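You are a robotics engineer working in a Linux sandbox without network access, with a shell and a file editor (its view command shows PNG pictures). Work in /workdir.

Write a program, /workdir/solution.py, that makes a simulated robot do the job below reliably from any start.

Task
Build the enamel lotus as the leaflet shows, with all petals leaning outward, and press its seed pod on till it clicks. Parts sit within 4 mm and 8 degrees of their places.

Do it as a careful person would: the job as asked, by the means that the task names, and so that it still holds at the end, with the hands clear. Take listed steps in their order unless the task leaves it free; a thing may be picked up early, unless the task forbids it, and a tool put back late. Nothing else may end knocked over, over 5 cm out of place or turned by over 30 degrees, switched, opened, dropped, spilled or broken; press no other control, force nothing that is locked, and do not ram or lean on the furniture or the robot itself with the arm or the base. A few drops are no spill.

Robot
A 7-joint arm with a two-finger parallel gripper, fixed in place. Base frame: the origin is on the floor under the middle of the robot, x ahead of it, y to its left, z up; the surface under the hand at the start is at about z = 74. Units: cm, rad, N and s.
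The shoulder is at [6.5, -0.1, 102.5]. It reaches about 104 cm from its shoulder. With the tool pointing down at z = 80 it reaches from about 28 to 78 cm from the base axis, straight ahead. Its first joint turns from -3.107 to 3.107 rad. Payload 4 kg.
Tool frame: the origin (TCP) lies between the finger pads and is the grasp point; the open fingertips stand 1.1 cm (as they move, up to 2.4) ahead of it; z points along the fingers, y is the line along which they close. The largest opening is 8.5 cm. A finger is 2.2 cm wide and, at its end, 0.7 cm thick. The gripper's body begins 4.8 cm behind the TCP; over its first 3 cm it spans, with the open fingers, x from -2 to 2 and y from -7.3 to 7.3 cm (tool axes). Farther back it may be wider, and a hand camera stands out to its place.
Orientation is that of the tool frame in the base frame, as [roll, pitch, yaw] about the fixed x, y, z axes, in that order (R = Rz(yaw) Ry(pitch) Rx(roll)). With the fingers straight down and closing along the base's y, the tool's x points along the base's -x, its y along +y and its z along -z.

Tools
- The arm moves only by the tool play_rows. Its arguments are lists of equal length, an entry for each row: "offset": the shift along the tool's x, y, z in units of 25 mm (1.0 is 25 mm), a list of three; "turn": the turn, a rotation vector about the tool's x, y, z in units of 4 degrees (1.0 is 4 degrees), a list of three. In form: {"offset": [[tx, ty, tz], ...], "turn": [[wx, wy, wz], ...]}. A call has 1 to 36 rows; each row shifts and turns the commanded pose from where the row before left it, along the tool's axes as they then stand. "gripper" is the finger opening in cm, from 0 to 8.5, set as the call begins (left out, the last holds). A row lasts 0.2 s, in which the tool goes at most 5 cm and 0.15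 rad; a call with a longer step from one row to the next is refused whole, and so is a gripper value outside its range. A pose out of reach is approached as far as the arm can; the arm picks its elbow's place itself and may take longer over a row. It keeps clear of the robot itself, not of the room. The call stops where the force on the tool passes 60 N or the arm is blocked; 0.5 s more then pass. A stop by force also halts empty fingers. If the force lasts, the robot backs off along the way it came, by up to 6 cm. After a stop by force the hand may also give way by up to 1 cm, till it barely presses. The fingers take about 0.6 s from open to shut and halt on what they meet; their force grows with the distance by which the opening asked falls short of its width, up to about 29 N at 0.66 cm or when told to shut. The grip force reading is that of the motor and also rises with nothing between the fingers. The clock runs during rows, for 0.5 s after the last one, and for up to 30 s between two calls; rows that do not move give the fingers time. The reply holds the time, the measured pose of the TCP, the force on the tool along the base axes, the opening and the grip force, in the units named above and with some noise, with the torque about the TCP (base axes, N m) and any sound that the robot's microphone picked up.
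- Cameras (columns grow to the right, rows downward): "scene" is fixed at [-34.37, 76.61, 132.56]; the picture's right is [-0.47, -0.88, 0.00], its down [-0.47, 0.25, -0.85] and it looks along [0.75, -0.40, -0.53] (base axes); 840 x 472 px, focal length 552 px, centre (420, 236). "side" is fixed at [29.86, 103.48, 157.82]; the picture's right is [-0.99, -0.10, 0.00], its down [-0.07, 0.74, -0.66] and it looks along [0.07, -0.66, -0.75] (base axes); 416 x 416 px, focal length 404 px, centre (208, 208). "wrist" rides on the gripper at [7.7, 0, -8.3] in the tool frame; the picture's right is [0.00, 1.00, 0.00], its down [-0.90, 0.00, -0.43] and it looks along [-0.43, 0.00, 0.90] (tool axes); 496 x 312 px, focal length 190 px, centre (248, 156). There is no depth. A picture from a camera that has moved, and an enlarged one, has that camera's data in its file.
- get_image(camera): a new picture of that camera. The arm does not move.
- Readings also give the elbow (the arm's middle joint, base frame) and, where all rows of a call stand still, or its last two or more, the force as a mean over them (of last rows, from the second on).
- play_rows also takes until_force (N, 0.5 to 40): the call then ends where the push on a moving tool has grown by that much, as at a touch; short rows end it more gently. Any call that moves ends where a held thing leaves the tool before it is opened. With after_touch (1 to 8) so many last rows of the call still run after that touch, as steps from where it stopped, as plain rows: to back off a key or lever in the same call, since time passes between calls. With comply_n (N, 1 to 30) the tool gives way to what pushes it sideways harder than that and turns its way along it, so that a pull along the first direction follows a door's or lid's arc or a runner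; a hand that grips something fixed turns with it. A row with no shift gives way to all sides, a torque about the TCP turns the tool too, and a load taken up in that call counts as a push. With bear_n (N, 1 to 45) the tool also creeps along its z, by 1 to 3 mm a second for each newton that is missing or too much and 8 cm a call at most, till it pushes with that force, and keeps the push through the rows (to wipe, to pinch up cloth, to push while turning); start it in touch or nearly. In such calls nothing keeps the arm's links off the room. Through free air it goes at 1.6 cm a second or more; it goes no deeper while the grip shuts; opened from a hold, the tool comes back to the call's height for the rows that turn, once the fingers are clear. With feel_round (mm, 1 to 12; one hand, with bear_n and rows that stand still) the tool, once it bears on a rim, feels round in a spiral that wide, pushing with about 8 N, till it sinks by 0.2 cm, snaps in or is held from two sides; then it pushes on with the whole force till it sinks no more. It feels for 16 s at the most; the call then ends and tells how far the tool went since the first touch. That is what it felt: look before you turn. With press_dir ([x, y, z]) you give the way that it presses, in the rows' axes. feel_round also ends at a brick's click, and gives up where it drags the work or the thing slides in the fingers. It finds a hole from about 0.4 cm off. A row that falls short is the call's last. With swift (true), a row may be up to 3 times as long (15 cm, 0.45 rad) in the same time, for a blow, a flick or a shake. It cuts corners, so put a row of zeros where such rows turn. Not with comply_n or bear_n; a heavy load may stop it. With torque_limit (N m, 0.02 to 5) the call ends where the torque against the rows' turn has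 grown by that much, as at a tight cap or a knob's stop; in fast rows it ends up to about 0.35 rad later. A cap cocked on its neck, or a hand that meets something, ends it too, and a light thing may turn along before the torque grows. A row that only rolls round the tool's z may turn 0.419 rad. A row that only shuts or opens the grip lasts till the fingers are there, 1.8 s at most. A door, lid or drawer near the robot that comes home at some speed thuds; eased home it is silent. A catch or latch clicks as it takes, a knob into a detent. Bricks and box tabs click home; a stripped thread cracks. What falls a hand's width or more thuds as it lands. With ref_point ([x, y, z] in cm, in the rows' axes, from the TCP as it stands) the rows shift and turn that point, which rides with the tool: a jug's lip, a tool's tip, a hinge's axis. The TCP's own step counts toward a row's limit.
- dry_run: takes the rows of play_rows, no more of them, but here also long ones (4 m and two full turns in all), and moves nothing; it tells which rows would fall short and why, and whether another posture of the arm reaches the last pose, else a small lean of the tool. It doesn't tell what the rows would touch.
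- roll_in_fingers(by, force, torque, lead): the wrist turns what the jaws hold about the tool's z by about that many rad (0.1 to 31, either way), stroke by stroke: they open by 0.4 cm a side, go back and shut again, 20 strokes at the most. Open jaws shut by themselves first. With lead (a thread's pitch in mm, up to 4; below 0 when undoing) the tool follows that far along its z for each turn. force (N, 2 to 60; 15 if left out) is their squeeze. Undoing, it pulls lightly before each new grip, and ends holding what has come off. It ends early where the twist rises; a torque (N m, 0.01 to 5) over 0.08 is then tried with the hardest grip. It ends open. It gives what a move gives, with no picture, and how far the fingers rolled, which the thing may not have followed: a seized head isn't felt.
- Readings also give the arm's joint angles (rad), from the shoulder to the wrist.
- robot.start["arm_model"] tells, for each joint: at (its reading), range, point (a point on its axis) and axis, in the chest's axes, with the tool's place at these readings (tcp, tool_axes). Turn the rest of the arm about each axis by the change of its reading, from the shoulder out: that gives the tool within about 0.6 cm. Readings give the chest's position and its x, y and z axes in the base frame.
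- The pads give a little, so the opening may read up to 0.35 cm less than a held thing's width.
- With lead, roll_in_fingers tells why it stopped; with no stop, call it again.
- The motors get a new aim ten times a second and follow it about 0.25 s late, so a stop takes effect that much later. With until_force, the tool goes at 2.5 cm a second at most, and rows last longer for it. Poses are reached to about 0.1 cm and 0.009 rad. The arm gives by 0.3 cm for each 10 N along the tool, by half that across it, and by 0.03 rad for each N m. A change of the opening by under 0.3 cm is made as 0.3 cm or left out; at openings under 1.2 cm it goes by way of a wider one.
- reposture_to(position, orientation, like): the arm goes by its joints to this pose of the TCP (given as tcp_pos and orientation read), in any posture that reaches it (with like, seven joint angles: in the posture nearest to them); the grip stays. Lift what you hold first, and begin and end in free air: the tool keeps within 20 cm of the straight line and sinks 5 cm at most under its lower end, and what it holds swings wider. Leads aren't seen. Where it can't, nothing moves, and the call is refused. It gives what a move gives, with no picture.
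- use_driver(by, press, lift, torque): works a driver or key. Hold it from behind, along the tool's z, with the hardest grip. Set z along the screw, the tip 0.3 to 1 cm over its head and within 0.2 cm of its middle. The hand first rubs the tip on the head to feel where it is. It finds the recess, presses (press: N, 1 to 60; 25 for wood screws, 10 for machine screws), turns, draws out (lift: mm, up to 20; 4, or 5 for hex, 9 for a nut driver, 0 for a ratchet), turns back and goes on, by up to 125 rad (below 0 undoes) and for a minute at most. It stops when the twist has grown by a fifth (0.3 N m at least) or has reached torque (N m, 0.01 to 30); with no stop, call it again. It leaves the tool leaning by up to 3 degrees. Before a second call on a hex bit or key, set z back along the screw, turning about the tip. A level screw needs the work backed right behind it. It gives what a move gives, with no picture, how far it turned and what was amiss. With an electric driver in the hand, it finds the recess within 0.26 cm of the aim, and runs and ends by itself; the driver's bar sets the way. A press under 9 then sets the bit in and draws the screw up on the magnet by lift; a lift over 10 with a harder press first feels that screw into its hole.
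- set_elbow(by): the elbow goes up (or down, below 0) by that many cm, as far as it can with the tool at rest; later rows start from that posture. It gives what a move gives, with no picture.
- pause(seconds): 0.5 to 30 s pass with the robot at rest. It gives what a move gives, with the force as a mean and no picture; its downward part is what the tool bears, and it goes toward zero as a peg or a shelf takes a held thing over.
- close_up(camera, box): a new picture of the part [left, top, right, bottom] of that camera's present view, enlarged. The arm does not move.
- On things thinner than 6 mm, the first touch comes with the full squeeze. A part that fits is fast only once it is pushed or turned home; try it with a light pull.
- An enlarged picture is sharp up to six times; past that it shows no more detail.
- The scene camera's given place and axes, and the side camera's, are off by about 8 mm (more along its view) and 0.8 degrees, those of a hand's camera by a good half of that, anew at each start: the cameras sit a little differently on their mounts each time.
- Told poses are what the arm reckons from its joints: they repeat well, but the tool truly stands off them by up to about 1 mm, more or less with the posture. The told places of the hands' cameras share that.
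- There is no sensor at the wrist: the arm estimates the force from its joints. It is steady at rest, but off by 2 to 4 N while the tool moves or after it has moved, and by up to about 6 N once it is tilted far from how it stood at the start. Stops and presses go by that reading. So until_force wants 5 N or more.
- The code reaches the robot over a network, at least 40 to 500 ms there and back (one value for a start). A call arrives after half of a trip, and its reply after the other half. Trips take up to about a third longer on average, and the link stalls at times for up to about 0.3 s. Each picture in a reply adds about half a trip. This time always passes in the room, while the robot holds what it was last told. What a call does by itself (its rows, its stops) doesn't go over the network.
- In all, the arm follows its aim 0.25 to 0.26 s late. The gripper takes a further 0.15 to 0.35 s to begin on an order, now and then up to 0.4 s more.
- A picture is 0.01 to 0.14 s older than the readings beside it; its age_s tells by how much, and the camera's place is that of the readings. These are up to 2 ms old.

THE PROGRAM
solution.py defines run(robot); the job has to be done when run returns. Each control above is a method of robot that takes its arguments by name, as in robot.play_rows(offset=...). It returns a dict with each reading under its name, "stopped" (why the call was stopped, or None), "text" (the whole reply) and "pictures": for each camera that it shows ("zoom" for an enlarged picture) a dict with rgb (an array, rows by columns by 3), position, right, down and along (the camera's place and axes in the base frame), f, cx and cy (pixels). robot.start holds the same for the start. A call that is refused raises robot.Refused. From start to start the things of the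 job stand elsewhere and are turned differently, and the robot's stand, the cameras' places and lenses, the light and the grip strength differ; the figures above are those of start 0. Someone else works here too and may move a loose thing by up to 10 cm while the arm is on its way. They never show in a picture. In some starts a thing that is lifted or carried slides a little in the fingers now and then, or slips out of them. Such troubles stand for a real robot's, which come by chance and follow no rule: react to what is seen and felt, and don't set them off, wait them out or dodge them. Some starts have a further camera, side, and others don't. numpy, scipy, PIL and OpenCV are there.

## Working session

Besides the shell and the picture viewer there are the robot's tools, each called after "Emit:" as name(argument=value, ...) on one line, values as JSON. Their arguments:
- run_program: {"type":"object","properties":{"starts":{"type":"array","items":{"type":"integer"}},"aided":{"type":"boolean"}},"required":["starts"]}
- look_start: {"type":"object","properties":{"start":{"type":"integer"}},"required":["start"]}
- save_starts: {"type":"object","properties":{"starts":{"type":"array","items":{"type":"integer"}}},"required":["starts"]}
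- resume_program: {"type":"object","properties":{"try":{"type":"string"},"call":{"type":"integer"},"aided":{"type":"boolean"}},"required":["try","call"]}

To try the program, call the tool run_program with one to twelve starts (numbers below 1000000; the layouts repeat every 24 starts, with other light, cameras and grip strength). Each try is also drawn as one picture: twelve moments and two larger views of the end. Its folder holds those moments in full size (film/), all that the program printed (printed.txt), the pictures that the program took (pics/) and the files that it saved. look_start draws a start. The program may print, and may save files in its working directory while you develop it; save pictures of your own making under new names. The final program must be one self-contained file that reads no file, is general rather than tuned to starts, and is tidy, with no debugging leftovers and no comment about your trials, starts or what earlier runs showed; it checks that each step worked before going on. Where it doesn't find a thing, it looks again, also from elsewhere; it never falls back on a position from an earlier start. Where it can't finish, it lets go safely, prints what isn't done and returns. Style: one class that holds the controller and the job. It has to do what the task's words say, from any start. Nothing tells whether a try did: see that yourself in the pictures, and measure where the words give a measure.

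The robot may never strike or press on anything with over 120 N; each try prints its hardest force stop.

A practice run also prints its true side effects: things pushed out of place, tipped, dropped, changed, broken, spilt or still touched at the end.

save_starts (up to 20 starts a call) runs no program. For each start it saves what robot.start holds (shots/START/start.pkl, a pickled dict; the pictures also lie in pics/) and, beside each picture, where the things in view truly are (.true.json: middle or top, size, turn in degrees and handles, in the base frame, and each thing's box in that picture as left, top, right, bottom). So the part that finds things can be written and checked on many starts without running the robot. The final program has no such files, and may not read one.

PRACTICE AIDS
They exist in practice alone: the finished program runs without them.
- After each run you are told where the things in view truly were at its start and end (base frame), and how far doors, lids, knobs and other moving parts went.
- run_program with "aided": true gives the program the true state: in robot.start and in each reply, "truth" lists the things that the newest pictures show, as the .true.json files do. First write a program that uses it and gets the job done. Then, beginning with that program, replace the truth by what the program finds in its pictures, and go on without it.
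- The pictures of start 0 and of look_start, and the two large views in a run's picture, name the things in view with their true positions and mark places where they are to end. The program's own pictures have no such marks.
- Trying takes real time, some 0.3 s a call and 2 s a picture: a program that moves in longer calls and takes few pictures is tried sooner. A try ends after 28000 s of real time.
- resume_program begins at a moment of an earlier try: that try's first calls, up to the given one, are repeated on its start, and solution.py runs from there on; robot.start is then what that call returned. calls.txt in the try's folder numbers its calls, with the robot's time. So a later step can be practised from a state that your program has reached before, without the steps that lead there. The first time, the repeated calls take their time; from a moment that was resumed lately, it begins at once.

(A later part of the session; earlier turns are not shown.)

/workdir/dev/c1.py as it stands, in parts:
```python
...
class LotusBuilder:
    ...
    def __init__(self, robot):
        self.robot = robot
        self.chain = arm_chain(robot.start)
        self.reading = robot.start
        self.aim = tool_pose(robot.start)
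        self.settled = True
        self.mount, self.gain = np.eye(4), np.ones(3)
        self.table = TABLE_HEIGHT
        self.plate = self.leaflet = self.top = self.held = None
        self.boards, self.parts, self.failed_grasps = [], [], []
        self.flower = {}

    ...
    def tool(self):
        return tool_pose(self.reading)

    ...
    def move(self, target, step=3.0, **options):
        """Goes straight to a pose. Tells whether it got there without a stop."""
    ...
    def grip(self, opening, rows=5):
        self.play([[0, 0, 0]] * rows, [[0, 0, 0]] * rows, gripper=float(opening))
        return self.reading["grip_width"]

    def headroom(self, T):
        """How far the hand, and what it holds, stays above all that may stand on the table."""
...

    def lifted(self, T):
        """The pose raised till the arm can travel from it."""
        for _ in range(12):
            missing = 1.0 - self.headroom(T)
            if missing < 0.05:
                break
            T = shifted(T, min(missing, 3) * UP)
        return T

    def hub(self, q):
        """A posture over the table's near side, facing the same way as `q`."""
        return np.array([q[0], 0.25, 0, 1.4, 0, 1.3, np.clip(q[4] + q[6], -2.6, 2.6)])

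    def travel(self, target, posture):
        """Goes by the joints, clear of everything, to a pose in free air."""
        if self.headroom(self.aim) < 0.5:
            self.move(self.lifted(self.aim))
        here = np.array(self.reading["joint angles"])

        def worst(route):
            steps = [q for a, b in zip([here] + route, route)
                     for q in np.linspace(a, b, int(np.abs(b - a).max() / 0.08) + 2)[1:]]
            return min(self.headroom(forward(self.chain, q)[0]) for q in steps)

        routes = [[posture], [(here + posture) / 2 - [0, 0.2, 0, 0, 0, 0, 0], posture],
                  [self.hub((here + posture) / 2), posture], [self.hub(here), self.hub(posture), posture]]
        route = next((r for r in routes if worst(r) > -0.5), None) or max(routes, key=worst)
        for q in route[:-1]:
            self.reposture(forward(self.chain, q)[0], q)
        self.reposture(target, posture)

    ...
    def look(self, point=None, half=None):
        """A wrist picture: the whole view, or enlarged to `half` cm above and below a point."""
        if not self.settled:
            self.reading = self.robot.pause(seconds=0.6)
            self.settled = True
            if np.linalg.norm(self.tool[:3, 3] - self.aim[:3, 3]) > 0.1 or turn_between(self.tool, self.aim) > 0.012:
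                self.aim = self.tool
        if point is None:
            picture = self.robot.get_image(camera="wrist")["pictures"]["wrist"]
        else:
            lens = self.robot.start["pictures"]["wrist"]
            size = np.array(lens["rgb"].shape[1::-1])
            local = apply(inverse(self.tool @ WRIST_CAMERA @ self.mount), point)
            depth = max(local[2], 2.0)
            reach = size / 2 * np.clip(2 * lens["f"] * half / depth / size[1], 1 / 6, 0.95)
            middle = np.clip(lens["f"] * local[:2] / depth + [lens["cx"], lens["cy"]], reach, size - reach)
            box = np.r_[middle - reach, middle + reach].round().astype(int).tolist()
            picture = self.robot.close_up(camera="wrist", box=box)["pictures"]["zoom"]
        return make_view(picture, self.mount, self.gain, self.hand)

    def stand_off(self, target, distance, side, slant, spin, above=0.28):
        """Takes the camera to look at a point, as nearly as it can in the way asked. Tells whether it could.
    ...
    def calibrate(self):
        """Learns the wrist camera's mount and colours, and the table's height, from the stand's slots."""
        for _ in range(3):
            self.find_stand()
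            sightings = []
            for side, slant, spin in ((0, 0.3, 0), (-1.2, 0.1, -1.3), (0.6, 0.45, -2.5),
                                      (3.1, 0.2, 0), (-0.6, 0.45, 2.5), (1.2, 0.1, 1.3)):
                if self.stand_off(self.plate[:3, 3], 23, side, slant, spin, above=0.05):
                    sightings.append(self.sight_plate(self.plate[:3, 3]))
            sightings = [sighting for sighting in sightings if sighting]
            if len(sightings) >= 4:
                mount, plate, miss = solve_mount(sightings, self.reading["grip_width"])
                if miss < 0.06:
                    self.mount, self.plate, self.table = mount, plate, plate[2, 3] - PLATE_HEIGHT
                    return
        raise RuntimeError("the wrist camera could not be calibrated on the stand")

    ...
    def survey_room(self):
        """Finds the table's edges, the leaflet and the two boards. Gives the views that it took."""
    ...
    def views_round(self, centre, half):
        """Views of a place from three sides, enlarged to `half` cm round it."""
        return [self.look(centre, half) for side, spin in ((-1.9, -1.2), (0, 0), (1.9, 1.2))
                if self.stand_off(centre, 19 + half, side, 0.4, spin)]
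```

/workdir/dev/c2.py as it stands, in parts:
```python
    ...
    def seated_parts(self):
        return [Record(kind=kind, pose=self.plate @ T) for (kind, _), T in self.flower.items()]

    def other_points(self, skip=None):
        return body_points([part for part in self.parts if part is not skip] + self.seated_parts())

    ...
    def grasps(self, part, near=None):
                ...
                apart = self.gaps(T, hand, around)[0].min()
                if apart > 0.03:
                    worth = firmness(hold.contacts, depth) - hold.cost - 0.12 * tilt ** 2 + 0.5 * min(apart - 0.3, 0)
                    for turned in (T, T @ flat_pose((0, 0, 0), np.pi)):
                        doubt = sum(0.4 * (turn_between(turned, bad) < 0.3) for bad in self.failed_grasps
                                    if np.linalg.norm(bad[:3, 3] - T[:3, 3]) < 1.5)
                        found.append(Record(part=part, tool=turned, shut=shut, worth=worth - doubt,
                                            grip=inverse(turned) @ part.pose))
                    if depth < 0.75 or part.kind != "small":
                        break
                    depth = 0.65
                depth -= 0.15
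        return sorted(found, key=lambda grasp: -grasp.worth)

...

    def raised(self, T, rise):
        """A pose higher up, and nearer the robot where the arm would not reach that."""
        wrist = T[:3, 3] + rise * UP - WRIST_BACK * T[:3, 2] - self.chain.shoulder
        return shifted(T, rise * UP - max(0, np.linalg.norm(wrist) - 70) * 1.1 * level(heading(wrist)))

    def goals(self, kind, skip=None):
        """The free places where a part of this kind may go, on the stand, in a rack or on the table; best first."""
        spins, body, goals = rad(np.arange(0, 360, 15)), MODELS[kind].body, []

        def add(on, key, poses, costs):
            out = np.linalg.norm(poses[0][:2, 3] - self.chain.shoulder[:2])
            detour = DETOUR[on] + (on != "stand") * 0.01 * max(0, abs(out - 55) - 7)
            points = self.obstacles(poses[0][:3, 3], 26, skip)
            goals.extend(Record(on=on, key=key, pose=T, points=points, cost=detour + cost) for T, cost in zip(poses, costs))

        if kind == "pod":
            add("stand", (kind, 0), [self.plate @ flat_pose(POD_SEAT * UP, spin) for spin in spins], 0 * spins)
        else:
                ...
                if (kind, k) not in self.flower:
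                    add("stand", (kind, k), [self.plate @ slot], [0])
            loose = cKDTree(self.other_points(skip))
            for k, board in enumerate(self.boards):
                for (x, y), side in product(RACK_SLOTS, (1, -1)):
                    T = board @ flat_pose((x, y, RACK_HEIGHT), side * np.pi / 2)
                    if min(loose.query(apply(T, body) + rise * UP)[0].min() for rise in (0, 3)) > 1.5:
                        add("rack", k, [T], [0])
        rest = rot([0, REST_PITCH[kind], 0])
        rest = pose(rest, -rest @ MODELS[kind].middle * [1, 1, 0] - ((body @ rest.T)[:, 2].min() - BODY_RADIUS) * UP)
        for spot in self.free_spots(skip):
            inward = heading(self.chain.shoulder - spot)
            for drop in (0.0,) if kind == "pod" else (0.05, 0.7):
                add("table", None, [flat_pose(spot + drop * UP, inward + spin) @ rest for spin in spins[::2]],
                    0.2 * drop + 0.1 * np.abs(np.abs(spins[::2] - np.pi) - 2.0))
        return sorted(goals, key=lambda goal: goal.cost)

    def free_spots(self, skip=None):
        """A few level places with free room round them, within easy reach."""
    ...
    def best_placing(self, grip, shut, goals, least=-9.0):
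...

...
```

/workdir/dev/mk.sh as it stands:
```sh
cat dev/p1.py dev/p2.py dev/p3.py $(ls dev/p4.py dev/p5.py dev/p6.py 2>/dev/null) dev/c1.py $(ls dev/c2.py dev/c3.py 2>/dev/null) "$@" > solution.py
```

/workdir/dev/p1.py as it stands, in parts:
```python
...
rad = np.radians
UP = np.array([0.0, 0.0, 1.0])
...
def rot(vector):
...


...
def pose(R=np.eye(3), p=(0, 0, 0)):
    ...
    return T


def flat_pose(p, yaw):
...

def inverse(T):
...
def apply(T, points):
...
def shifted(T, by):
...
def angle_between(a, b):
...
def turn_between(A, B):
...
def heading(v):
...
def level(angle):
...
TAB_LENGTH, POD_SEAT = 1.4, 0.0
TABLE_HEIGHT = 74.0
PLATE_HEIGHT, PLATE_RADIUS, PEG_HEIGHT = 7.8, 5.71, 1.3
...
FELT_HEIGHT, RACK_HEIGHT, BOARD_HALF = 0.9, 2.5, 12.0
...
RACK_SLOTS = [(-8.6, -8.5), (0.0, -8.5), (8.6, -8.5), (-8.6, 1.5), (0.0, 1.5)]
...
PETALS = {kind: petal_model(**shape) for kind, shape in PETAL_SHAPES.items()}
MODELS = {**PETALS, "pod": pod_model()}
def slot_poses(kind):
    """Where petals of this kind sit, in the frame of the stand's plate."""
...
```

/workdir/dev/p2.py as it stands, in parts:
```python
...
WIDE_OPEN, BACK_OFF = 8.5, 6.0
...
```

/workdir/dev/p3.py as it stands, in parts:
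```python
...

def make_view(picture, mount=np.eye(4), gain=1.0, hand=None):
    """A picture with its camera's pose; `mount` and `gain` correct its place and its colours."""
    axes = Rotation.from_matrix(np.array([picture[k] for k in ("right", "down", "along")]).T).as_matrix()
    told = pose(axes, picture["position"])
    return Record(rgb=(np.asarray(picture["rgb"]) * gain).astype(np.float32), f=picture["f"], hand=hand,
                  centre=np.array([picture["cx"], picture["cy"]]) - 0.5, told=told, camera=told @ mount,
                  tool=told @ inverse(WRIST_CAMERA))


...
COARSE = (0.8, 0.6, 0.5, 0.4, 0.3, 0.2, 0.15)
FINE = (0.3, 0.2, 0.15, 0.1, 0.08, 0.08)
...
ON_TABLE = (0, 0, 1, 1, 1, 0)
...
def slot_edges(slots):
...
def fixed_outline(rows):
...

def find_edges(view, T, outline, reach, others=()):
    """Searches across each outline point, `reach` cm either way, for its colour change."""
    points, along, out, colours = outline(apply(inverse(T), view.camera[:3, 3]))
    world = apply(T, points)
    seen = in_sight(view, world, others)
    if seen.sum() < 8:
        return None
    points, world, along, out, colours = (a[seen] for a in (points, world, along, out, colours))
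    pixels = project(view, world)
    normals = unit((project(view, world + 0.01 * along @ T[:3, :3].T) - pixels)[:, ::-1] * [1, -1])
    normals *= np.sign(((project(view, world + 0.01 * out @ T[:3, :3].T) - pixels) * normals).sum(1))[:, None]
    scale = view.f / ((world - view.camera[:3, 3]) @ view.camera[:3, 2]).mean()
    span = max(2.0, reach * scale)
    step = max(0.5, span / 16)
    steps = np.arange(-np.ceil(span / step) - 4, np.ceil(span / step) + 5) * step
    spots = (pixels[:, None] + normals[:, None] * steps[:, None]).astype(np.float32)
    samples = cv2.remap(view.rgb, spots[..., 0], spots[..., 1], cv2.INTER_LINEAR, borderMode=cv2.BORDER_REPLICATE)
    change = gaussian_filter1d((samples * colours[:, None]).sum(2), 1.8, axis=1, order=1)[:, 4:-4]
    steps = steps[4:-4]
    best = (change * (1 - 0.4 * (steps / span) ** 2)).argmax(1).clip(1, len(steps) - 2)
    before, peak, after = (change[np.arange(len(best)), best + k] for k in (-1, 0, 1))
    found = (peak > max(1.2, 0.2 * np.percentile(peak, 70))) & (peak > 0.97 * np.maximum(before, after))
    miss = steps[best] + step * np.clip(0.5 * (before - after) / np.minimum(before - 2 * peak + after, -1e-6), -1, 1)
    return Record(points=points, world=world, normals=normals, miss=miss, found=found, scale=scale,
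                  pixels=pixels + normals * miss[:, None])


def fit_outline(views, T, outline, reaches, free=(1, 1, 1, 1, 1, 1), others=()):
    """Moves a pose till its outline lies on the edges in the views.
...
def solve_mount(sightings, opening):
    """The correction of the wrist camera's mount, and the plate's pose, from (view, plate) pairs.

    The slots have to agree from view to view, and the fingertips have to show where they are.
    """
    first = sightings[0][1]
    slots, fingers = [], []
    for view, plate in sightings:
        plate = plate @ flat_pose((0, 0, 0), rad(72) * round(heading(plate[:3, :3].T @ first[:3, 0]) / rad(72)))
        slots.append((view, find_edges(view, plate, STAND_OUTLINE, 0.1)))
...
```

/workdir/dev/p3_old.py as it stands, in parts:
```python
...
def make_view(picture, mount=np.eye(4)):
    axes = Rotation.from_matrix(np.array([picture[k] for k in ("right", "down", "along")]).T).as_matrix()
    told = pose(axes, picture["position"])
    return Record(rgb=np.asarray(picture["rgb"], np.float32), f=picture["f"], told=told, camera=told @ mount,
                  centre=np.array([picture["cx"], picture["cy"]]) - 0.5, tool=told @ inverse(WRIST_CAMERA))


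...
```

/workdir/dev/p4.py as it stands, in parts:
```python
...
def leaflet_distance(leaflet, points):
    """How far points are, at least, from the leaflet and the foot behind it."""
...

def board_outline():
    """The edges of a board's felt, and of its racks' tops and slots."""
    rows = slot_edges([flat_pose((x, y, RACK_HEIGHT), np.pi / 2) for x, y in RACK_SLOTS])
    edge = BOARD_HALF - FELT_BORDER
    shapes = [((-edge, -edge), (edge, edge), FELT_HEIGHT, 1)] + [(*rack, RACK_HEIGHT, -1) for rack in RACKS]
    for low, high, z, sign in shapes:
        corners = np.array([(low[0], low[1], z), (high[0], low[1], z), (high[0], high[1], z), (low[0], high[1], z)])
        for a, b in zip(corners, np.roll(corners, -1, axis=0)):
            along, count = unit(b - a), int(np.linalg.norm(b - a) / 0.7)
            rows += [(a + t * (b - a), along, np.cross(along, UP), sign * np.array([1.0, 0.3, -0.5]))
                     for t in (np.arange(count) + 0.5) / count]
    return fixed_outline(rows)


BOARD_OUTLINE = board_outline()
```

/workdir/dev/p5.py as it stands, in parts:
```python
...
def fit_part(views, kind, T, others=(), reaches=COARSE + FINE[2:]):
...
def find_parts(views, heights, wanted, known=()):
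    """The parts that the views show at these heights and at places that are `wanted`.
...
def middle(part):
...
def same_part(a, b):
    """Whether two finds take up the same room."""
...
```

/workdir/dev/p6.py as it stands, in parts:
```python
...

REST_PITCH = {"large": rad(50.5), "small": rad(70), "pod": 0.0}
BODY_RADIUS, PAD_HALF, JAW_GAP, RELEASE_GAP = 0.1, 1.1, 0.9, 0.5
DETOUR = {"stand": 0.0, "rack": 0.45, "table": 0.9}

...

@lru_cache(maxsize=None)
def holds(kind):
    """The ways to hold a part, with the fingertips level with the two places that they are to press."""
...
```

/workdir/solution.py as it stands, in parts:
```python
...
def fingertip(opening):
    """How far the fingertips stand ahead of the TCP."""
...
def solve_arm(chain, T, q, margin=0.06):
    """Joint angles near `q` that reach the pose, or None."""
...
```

```bash
cd /workdir && python - <<'EOF'
s=open('dev/c2.py').read()
a=s.index('    def raised('); b=s.index('    def goals(')
raised=s[a:b]; s=s[:a]+s[b:]
a=s.index('        rest = rot([0, REST_PITCH'); b=s.index('        return sorted(goals')
s=s[:a]+'''        for spot in self.free_spots(skip):
            inward = heading(self.chain.shoulder - spot)
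            for drop in (0.05, 0.7):
                add("table", None, [flat_pose(spot + drop * UP, inward + spin) @ lying(kind) for spin in spins[::2]],
                    0.2 * drop + 0.1 * np.abs(np.abs(spins[::2] - np.pi) - 2.0))
            if kind == "pod":
                add("end", None, [flat_pose(spot, spin) for spin in spins], 0 * spins)
'''+s[b:]
s=s.replace('''part.kind != "small":''','''part.kind == "large":''')
s=s.replace('''on the stand, in a rack or on the table; best first."""''','''best first.

        They are on the stand, in a rack, on the table, or, for the pod, on its end on the table.
        """''')
s=s.replace('''goal.on == "table" else min''','''goal.on == "table" else min''')
open('dev/c2.py','w').write(s)

s=open('dev/p6.py').read()
s=s.replace('"pod": 0.0}','"pod": rad(78)}').replace('"rack": 0.45,','"rack": 0.45, "end": 0.45,')
s=s.replace('''@lru_cache(maxsize=None)
def holds''','''def lying(kind):
    """The pose of a part that lies on a level at the origin."""
    R, m = rot([0, REST_PITCH[kind], 0]), MODELS[kind]
    return pose(R, -R @ m.middle * [1, 1, 0] - ((m.body @ R.T)[:, 2].min() - BODY_RADIUS * (kind != "pod")) * UP)


@lru_cache(maxsize=None)
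def holds''')
open('dev/p6.py','w').write(s)

s=open('dev/c1.py').read()
a=s.index('    def lifted('); b=s.index('    def hub(')
s=s[:a]+raised+'''    def lifted(self, T):
        """The pose raised till the arm can travel from it."""
        for _ in range(8):
            missing = 1.0 - self.headroom(T)
            if missing < 0.05:
                break
            T = self.raised(T, min(missing, 3))
        return T

'''+s[b:]
s=s.replace('''        here = np.array(self.reading["joint angles"])

''','''        here = np.array(self.reading["joint angles"])
        exact = solve_arm(self.chain, target, posture)
        posture = posture if exact is None else exact

''')
s=s.replace('''                                      (3.1, 0.2, 0), (-0.6, 0.45, 2.5), (1.2, 0.1, 1.3)):
                if self.stand_off(self.plate[:3, 3], 23, side, slant, spin, above=0.05):''','''                                      (3.1, 0.2, 0), (-0.6, 0.45, 2.5), (1.2, 0.1, 1.3)):
                if self.stand_off(self.plate[:3, 3], 23, side, slant, spin, above=0.05):''')
s=s.replace('''            for side, slant, spin in ((0, 0.3, 0), (-1.2, 0.1, -1.3), (0.6, 0.45, -2.5),
                                      (3.1, 0.2, 0), (-0.6, 0.45, 2.5), (1.2, 0.1, 1.3)):
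                if self.stand_off(self.plate[:3, 3], 23, side, slant, spin, above=0.05):''','''            for distance, side, slant, spin in ((23, 0, 0.3, 0), (23, -1.2, 0.1, -1.3), (40, -1.2, 0.2, -1.6),
                                                (23, 0.6, 0.45, -2.5), (23, 3.1, 0.2, 0), (23, -0.6, 0.45, 2.5),
                                                (40, 1.2, 0.2, 1.6), (23, 1.2, 0.1, 1.3)):
                if self.stand_off(self.plate[:3, 3], distance, side, slant, spin, above=0.05):''')
s=s.replace("if len(sightings) >= 4:","if len(sightings) >= 5:")
s=s.replace("        self.mount, self.gain = np.eye(4), np.ones(3)\n","        self.mount = np.eye(4)\n").replace("make_view(picture, self.mount, self.gain, self.hand)","make_view(picture, self.mount, self.hand)").replace("mount and colours, and","mount, and")
open('dev/c1.py','w').write(s)

s=open('dev/p3.py').read()
s=s.replace("mount=np.eye(4), gain=1.0, hand=None","mount=np.eye(4), hand=None").replace("`mount` and `gain` correct its place and its colours","`mount` corrects the told place").replace('(np.asarray(picture["rgb"]) * gain).astype(np.float32)','np.asarray(picture["rgb"], np.float32)')
s=s.replace('''def find_edges(''','''def plate_outline(filled):
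    """The plate's free slots, and its rim where the wall under it doesn't show."""
    slots = slot_edges([T for kind in PETALS for k, T in enumerate(slot_poses(kind)) if (kind, k) not in filled])

    def outline(eye):
        rim = [(PLATE_RADIUS * level(a), level(a + np.pi / 2), level(a), np.array([1.0, -1.0, 0.0]))
               for a in rad(np.arange(0, 360, 4)) if level(a) @ eye < PLATE_RADIUS + 1]
        return [np.array(column) for column in zip(*slots, *rim)]
    return outline


def find_edges(''')
open('dev/p3.py','w').write(s)
s=open('dev/p4.py').read()
s=s.replace('''    rows = slot_edges([flat_pose((x, y, RACK_HEIGHT), np.pi / 2) for x, y in RACK_SLOTS])
''','''    rows = list(RACK_SLOT_EDGES)
''').replace('''def board_outline():''','''RACK_SLOT_EDGES = slot_edges([flat_pose((x, y, RACK_HEIGHT), np.pi / 2) for x, y in RACK_SLOTS])


def board_outline():''')
open('dev/p4.py','w').write(s)
EOF
cat > dev/c3.py <<'EOF'

    # ------------------------------------------------------------ keeping track of the parts

    def examine(self, centre, half):
        """Looks at a place from three sides and renews what is known of the boards and the parts there."""
        views = self.views_round(centre, half)
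        for k, board in enumerate(self.boards):
            T, share = fit_outline(views, board, BOARD_OUTLINE, COARSE, ON_TABLE, self.other_points())
            if share > 0.5:
                self.boards[k] = T

        def here(point):
            return (np.linalg.norm(point[:2] - centre[:2]) < 1.25 * half
                    and np.linalg.norm(point[:2] - self.plate[:2, 3]) > 7
                    and leaflet_distance(self.leaflet, point[None])[0] > 0.5)

        elsewhere = [part for part in self.parts if not here(middle(part))]
        found, doubts = find_parts(views, self.table + np.arange(0.3, 6, 0.5), here, elsewhere + self.seated_parts())
        for part in found:
            part.came_to = next((old.came_to for old in self.parts if same_part(old, part)), None)
        self.parts = elsewhere + found
        return doubts

    def count(self, kind):
        return sum(part.kind == kind for part in self.parts + self.seated_parts())

    def search(self, kinds):
        """Goes over the table till all parts of these kinds are accounted for."""
        stand = apply(inverse(self.top.frame), self.plate[:3, 3])[0]
        places = [(board[:3, 3], 21) for board in self.boards]
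        places += [(apply(self.top.frame, [stand + x, y, 0]), 21) for y in (14, 38) for x in (-48, -20, 0, 20, 48)]
        while places and any(self.count(kind) < WANTED[kind] for kind in kinds):
            centre, half = places.pop(0)
            doubts = self.examine(centre, half)
            if half > 20:
                places[1:1] = [(np.r_[doubt[:2], self.table], 9) for doubt in doubts[:1]]

    def renew(self, view, part):
        """Fits a part and its neighbours anew to a close view. Tells whether all lies as it was thought to."""
        for other in sorted(self.parts, key=lambda p: np.linalg.norm(middle(p) - middle(part))):
            if np.linalg.norm(middle(other) - middle(part)) < 9:
                fit = fit_part([view], other.kind, other.pose, self.other_points(other), COARSE[1:] + FINE[2:])
                steady = np.linalg.norm(middle(fit) - middle(other)) < 0.9 and (
                    angle_between(fit.pose[:3, 2], other.pose[:3, 2]) if other.kind == "pod"
                    else turn_between(fit.pose, other.pose)) < 0.25
                if steady and fit.share > 0.6:
                    other.pose = fit.pose
                elif other is part:
                    return False
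        return True

    def sight_held(self, view):
        """Measures how the part lies in the fingers."""
        held = self.held
        if self.reading["grip_width"] < 0.3:
            raise RuntimeError("the part has left the fingers")
        pads = (fingertip(held.shut) - 0.5) * UP
        best = Record(share=0.0)
        for pitch, slide in ((0, 0), (0.3, 0), (-0.3, 0), (0, 0.7), (0.6, 0), (-0.6, 0), (1.0, 0), (-1.0, 0)):
            R = rot([0, pitch, 0])
            start = view.tool @ pose(R, pads - R @ pads + slide * UP) @ held.grip
            best = max(best, fit_part([view], held.kind, start, self.other_points()), key=lambda fit: fit.share)
            if best.share > 0.75:
                break
        if best.share < 0.5:
            raise RuntimeError("the part in the fingers can't be made out")
        held.grip = inverse(view.tool) @ best.pose
        return best.pose

    def sight_goal(self, view, goal):
        """Corrects a goal by where the plate or the rack shows in a view."""
        hidden = np.vstack([self.other_points(), apply(view.tool @ self.held.grip, MODELS[self.held.kind].body)])
        if goal.on == "stand":
            T, share = fit_outline([view], self.plate, plate_outline(self.flower), FINE, ON_TABLE, hidden)
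            if share > 0.5:
                goal.pose, self.plate = T @ inverse(self.plate) @ goal.pose, T
        else:
            board = self.boards[goal.key]
            T, share = fit_outline([view], board, fixed_outline(RACK_SLOT_EDGES), COARSE[2:] + FINE[2:], ON_TABLE, hidden)
            if share > 0.5:
                goal.pose = T @ inverse(board) @ goal.pose
        return share > 0.5

    # ------------------------------------------------------------ taking and placing

    def go(self, target, **options):
        if not self.move(target, **options):
            raise RuntimeError("the hand did not get where it was sent")

    def fetch(self, kind):
        """Takes up the part of this kind that is best to be had."""
        plan = self.plan([part for part in self.parts if part.kind == kind])
        if plan is None:
            raise RuntimeError(f"no {kind} part can be got at")
        grasp, part = plan.grasp, plan.grasp.part
        self.grip(grasp.shut + JAW_GAP)
        back = shifted(grasp.tool, -BACK_OFF * grasp.tool[:3, 2])
        self.travel(self.lifted(back), plan.posture)
        self.go(back)
        if not self.renew(self.look(middle(part), 7), part):
            self.examine(np.r_[middle(part)[:2], self.table], 13)
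            return
        plan = self.plan([part], near=grasp.tool)
        if plan is None:
            self.failed_grasps.append(grasp.tool)
            return
        grasp = plan.grasp
        self.failed_grasps.append(grasp.tool)
        self.go(shifted(grasp.tool, -2.5 * grasp.tool[:3, 2]), gripper=grasp.shut + JAW_GAP)
        self.move(grasp.tool, step=0.5, until_force=8)
        short = np.linalg.norm(self.tool[:3, 3] - grasp.tool[:3, 3])
        width = self.grip(0) if short < 0.25 else 0.0
        if not grasp.shut - 0.7 < width < grasp.shut + 0.6:
            self.let_go(grasp.shut + JAW_GAP)
            self.examine(np.r_[middle(part)[:2], self.table], 9)
            return
        self.parts = [other for other in self.parts if other is not part]
        self.held = Record(kind=kind, grip=inverse(self.tool) @ part.pose, shut=grasp.shut, came_from=part.came_to, setbacks=0)
        self.go(shifted(self.aim, 3 * UP), step=0.6)
        self.failed_grasps.pop()
        self.go(self.lifted(self.aim))

    def let_go(self, opening):
        """Opens the fingers a little and draws them back."""
        self.grip(opening)
        self.held = None
        self.move(shifted(self.aim, -2.0 * self.aim[:3, 2]), step=0.5)
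        self.move(shifted(self.aim, (2 - BACK_OFF) * self.aim[:3, 2]), step=1.5)

    def deliver(self):
        """Takes the part in the fingers to the best place that its hold allows."""
        held = self.held
        self.sight_held(self.look(apply(self.tool @ held.grip, MODELS[held.kind].middle), 5))
        goals = [goal for goal in self.goals(held.kind) if held.setbacks < 3 or goal.on == "table"]
        placing = self.best_placing(held.grip, held.shut, goals)
        if placing is None:
            raise RuntimeError("there is no place for the part as it is held")
        goal = placing.goal
        self.travel(self.lifted(self.holding_at(goal, 3)), placing.posture)
        if goal.on in ("table", "end"):
            self.set_down(goal)
        elif held.kind == "pod":
            self.press_on(goal)
        else:
            self.insert(goal)

    def holding_at(self, goal, rise):
        """The tool's pose that holds the part so far over a goal."""
        return shifted(goal.pose, rise * UP) @ inverse(self.held.grip)

    def look_at(self, goal, half=5.5):
        part = apply(self.tool @ self.held.grip, MODELS[self.held.kind].middle)
        return self.look((2 * part + goal.pose[:3, 3]) / 3, half)

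    def set_down(self, goal):
        kind = self.held.kind
        self.go(self.holding_at(goal, 2.5))
        self.sight_held(self.look_at(goal))
        self.go(self.holding_at(goal, 1.0))
        self.move(self.holding_at(goal, 0.0), step=0.3, until_force=6)
        self.let_go(self.reading["grip_width"] + JAW_GAP)
        part = Record(kind=kind, pose=goal.pose, came_to=goal.on)
        self.parts.append(part)
        if goal.on == "table":
            self.examine(np.r_[middle(part)[:2], self.table], 7)

    def insert(self, goal):
        """Puts the petal's tab into a slot and lets go."""
        kind = self.held.kind
        view = self.look_at(goal, 11)
        self.sight_held(view)
        self.sight_goal(view, goal)
        for nudge in ((0, 0), (0, 0), (0.13, 0), (-0.13, 0), (0, 0.13), (0, -0.13)):
            for _ in range(3):
                self.go(self.holding_at(goal, TAB_LENGTH + 0.7), step=1.5)
                view = self.look_at(goal)
                self.sight_held(view)
                self.sight_goal(view, goal)
                if np.linalg.norm((self.holding_at(goal, 0) - self.aim)[:2, 3]) < 0.25:
                    break
            aside = goal.pose[:3, :2] @ nudge
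            self.go(shifted(self.holding_at(goal, TAB_LENGTH + 0.4), aside))
            self.move(shifted(self.holding_at(goal, TAB_LENGTH - 0.6), aside), step=0.2, until_force=6)
            petal = self.sight_held(self.look_at(goal))
            off = inverse(goal.pose) @ petal
            tab = apply(off, -TAB_LENGTH * UP)
            if tab[2] < -0.35 and np.linalg.norm(tab[:2]) < 0.35:
                break
            self.go(shifted(self.aim, 1.3 * UP), step=0.5)
        else:
            raise RuntimeError("the tab does not find its slot")
        self.move(shifted(self.aim, -(off[2, 3] - 0.05) * UP), step=0.2, until_force=8)
        self.let_go(self.reading["grip_width"] + RELEASE_GAP + 0.1)
        fit = fit_part([self.look(apply(goal.pose, MODELS[kind].middle), 6)], kind, goal.pose, self.other_points())
        if goal.on == "rack":
            self.parts.append(Record(kind=kind, pose=goal.pose, came_to="rack"))
        else:
            self.flower[goal.key] = inverse(self.plate) @ goal.pose
        self.note("seated", goal.on, round(fit.share, 2), ds(inverse(goal.pose) @ fit.pose))

    def press_on(self, goal):
        raise KeyError("pod")

    def recover(self):
        if self.held and self.reading["grip_width"] < 0.3:
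            self.held = None
            self.examine(np.r_[self.tool[:2, 3], self.table], 15)
        elif self.held:
            self.held.setbacks += 1
            self.move(self.lifted(self.aim))

    def build(self):
        self.calibrate()
        self.survey_room()
        self.search(MODELS)
        for kind in MODELS:
            for _ in range(16 * WANTED[kind]):
                if sum(key[0] == kind for key in self.flower) == WANTED[kind]:
                    break
                try:
                    if self.held:
                        self.deliver()
                    else:
                        self.search([kind])
                        self.fetch(kind)
                except RuntimeError as setback:
                    print(f"Setback: {setback}.")
                    self.recover()
EOF
sed -i 's/^TABLE_HEIGHT = 74.0/TABLE_HEIGHT = 74.0\nWANTED = {"large": 5, "small": 5, "pod": 1}/' dev/p1.py
cat > dev/dbg.py <<'EOF'


import pickle, time, traceback, builtins
np.set_printoptions(precision=2, suppress=True, linewidth=200)
def ds(T): return f"{T[:3,3]} {Rotation.from_matrix(T[:3,:3]).as_euler('xyz',degrees=True).round(1)}"
class Stop(Exception): pass
class Dbg(LotusBuilder):
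    tag = ''; limit = 9999
    def __init__(self, robot):
        self.log = []; self.lines = []; self.short = []; self.states = []; self.t0 = time.time(); self.nset = 0
        super().__init__(robot)
    def note(self, *a): self.lines.append(f"{self.reading['time_s']:.0f} v{len(self.log)-1} " + ' '.join(str(x) for x in a))
    def look(self, point=None, half=None):
        v = super().look(point, half)
        self.log.append(dict(tag=self.tag, rgb=v.rgb.astype('u1'), f=v.f, centre=v.centre, told=v.told, mount=self.mount, gain=1, grip=self.reading['grip_width'], t=self.reading['time_s'], truth=self.reading.get('truth'), fits=[]))
        return v
    def play(self, offsets, turns, **o):
        super().play(offsets, turns, **o); r = self.reading
        snd = [l for l in r['text'].split('\n') if 'sound' in l.lower()]
        if r['stopped'] or snd or 'until_force' in o or 'bear_n' in o or o.get('gripper') == 0:
            self.note('  play', o, 'stop:', r['stopped'], 'F', r['contact_force'], 'w', r['grip_width'], 'z', r['tcp_pos'][2], *snd)
    def tagged(name):
        def f(self, *a, **k):
            old, self.tag = self.tag, name
            if name in ('fetch', 'deliver'):
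                self.states.append(dict(v=len(self.log), name=name, **{k: pickle.loads(pickle.dumps(getattr(self, k))) for k in ('parts', 'flower', 'plate', 'boards', 'held', 'failed_grasps')}))
                if len(self.states) > self.limit or self.nset > 12: raise Stop()
            if name in ('insert', 'set_down', 'press_on'): self.short.append(self.held.kind[0] + a[0].on[0].upper()); self.note(name, self.held.kind, a[0].on, a[0].key, ds(a[0].pose), 'tilt %d' % np.degrees(angle_between(self.tool[:3, 2], -UP)))
            try:
                r = getattr(LotusBuilder, name)(self, *a, **k)
                if name in ('examine', 'inspect_flower'): self.note(name, *a, ' '.join('%s%.2f' % (p.kind[0], getattr(p, 'share', 0)) for p in self.parts), 'flower', len(self.flower)); self.short.append(name[0])
                return r
            except RuntimeError as e:
                if name in ('fetch', 'deliver'): self.note('SETBACK', e); self.short.append('!'); self.nset += 1
                raise
            finally: self.tag = old
        return f
    for _n in ('calibrate', 'survey_room', 'examine', 'fetch', 'deliver', 'insert', 'set_down', 'press_on', 'inspect_flower'):
        if hasattr(LotusBuilder, _n): locals()[_n] = tagged(_n)
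    def plan(self, parts, near=None):
        p = super().plan(parts, near)
        if p:
            g = p.grasp; m = MODELS[g.part.kind]
            self.note('plan' if near is None else ' replan', g.part.kind, middle(g.part), '->', p.goal.on, 'shut', g.shut, 'worth %.2f %.2f' % (g.worth, p.worth), 'tilt %d' % np.degrees(angle_between(g.tool[:3, 2], -UP)), 'grip', ds(g.grip))
        else: self.note('plan NONE')
        return p
    def renew(self, view, part):
        old = part.pose; ok = super().renew(view, part); self.log[-1]['fits'].append((part.kind, part.pose))
        self.note(' renew', ok, middle(part) - apply(old, MODELS[part.kind].middle), '%.1f' % np.degrees(turn_between(old, part.pose))); return ok
    def sight_held(self, view):
        old = self.held.grip; T = super().sight_held(view); k = self.held.kind; self.log[-1]['fits'].append((k, T))
        self.note('  held %.2f' % fit_part([view], k, T, self.other_points(), FINE[-1:]).share, 'change', ds(inverse(old) @ self.held.grip), 'at', T[:3, 3]); return T
    def sight_goal(self, view, goal):
        old = goal.pose; r = super().sight_goal(view, goal); self.note('  goal', r, (inverse(old) @ goal.pose)[:2, 3], '%.1f' % np.degrees(turn_between(old, goal.pose))); return r
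    def dump(self, **more):
        open('notes.txt', 'w').write('\n'.join(self.lines) + '\n')
        pickle.dump(dict(views=self.log, states=self.states, mount=self.mount, plate=self.plate, boards=self.boards, top=self.top, leaflet=self.leaflet,
                         start={k: v for k, v in self.robot.start.items() if k != 'pictures'}, **more), open('log.pkl', 'wb'))
def run(robot):
    b = Dbg(robot)
    try: b.build()
    except Stop: print('STOP')
    except Exception: print(traceback.format_exc()[-500:])
    print(' '.join(b.short), 'flower', len(b.flower), 'real', round(time.time() - b.t0)); b.dump()
EOF
sh dev/mk.sh dev/dbg.py; python -c "exec(open('solution.py').read())"
```

```text
(no output)
```

Emit:
run_program(starts=[1,15], aided=true)

```text
start 1: the program ran to its end; ended at 409 s after 262 calls; force stops 0; side effects: none; picture: runs/017_start1/film.png
truly, at the start (base frame, cm): lotus stand middle [50.4, 27.8, 78.5], turned 94.0 degrees; large petal middle [12.7, 57.5, 74.3], turned -148.0 degrees; large petal middle [25.7, 48.9, 76.1], turned 108.0 degrees; large petal middle [42.3, 60.0, 74.8], turned 101.0 degrees; large petal middle [20.9, 67.2, 74.7], turned 106.0 degrees; large petal middle [35.2, 48.5, 75.0], turned 144.0 degrees; small petal middle [57.0, 14.4, 75.3], turned -85.0 degrees; small petal middle [70.7, 27.6, 75.3], turned 123.0 degrees; small petal middle [64.4, 4.8, 75.8], turned 74.0 degrees; small petal middle [73.7, 9.7, 76.0], turned -72.0 degrees; small petal middle [79.0, 19.1, 75.3], turned -138.0 degrees; seed pod middle [84.3, 11.3, 76.4], turned -60.0 degrees
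truly, at the end (base frame, cm): lotus stand middle [50.4, 27.8, 78.5], turned 94.0 degrees; large petal middle [12.7, 57.5, 74.3], turned -148.0 degrees; large petal middle [44.4, 31.7, 83.7], turned 148.0 degrees; large petal middle [57.5, 28.3, 83.7], turned 4.0 degrees; large petal middle [52.2, 34.8, 83.7], turned 76.0 degrees; large petal middle [53.1, 21.2, 83.7], turned -68.0 degrees; small petal middle [57.0, 14.4, 75.3], turned -85.0 degrees; small petal middle [70.7, 27.6, 75.3], turned 123.0 degrees; small petal middle [64.4, 4.8, 75.8], turned 74.0 degrees; small petal middle [73.7, 9.7, 76.0], turned -72.0 degrees; small petal middle [79.0, 19.1, 75.3], turned -138.0 degrees; seed pod middle [84.3, 11.3, 76.4], turned -60.0 degrees; large petal board middle [28.7, 54.6, 75.2], turned -38.0 degrees; puzzle board middle [34.5, 80.5, 54.0], turned -45.0 degrees
Setback: the tab does not find its slot.
Setback: no large part can be got at.
Setback: no large part can be got at.
Setback: no large part can be got at.
Setback: no large part can be got at.
Setback: no large part can be got at.
Setback: no large part can be got at.
Setback: no large part can be got at.
Setback: no large part can be got at.
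Setback: no large part can be got at.
Setback: no large part can be got at.
Setback: no large part can be got at.
Setback: no large part can be got at.
STOP
e e lS ! lS lS lS lS ! ! ! ! ! ! ! ! ! ! ! ! flower 4 real 396

start 15: the program ran to its end; ended at 2131 s after 1529 calls; force stops 0; side effects: lt inner3 is still touched; picture: runs/017_start15/film.png
truly, at the start (base frame, cm): lotus stand middle [29.8, 38.3, 78.5], turned 151.0 degrees; large petal middle [5.3, 58.9, 74.7], turned -76.0 degrees; large petal middle [16.9, 59.7, 76.1], turned -135.0 degrees; large petal middle [16.4, 51.2, 76.2], turned 56.0 degrees; large petal middle [34.8, 63.5, 75.0], turned 117.0 degrees; large petal middle [19.1, 79.4, 75.0], turned -112.0 degrees; small petal middle [60.9, 6.5, 75.8], turned 48.0 degrees; small petal middle [79.1, 19.1, 75.3], turned 141.0 degrees; small petal middle [61.7, 34.2, 75.3], turned -143.0 degrees; small petal middle [68.4, 30.9, 75.4], turned 56.0 degrees; small petal middle [50.0, 15.1, 74.8], turned -5.0 degrees; seed pod middle [66.5, 24.5, 76.4], turned 114.0 degrees; small petal board middle [63.0, 20.5, 75.2], turned -46.0 degrees
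truly, at the end (base frame, cm): lotus stand middle [29.8, 38.3, 78.5], turned 151.0 degrees; large petal middle [36.9, 37.0, 83.7], turned -11.0 degrees; large petal middle [33.2, 44.6, 83.7], turned 61.0 degrees; large petal middle [23.4, 35.3, 83.7], turned -155.0 degrees; large petal middle [30.7, 31.2, 83.7], turned -83.0 degrees; large petal middle [25.0, 43.5, 83.7], turned 133.0 degrees; small petal middle [32.5, 35.4, 84.4], turned -47.0 degrees; small petal middle [79.1, 19.1, 75.3], turned 141.0 degrees; small petal middle [29.3, 42.2, 84.4], turned 97.0 degrees; small petal middle [13.3, 57.0, 89.0], turned 43.0 degrees; small petal middle [50.0, 15.1, 74.8], turned -5.0 degrees; seed pod middle [66.5, 24.5, 76.4], turned 114.0 degrees; large petal board middle [19.7, 62.9, 75.2], turned -46.0 degrees
Setback: the tab does not find its slot.
Setback: the tab does not find its slot.
Setback: the tab does not find its slot.
Setback: the tab does not find its slot.
Setback: the hand did not get where it was sent.
Setback: the tab does not find its slot.
Setback: the tab does not find its slot.
Setback: the tab does not find its slot.
Setback: the tab does not find its slot.
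Setback: the tab does not find its slot.
Setback: the tab does not find its slot.
Setback: the tab does not find its slot.
Setback: the tab does not find its slot.
STOP
e e lS lS ! lS ! lS lS lS lS sS sS sR ! sT e sR e sT e sR ! sT e ! sR ! sT e sR ! sT e sR ! sT e sR ! sT e sR ! sT e sR ! sT e sR ! sT e sR ! flower 7 real 2523
```

```bash
cd /workdir; wc -l dev/p?.py dev/c?.py; cat dev/mk.sh
```

```text
  177 dev/p1.py
  155 dev/p2.py
  284 dev/p3.py
  125 dev/p4.py
  145 dev/p5.py
   52 dev/p6.py
  234 dev/c1.py
  178 dev/c2.py
  228 dev/c3.py
 1578 total
cat dev/p1.py dev/p2.py dev/p3.py $(ls dev/p4.py dev/p5.py dev/p6.py 2>/dev/null) dev/c1.py $(ls dev/c2.py dev/c3.py 2>/dev/null) "$@" > solution.py
```

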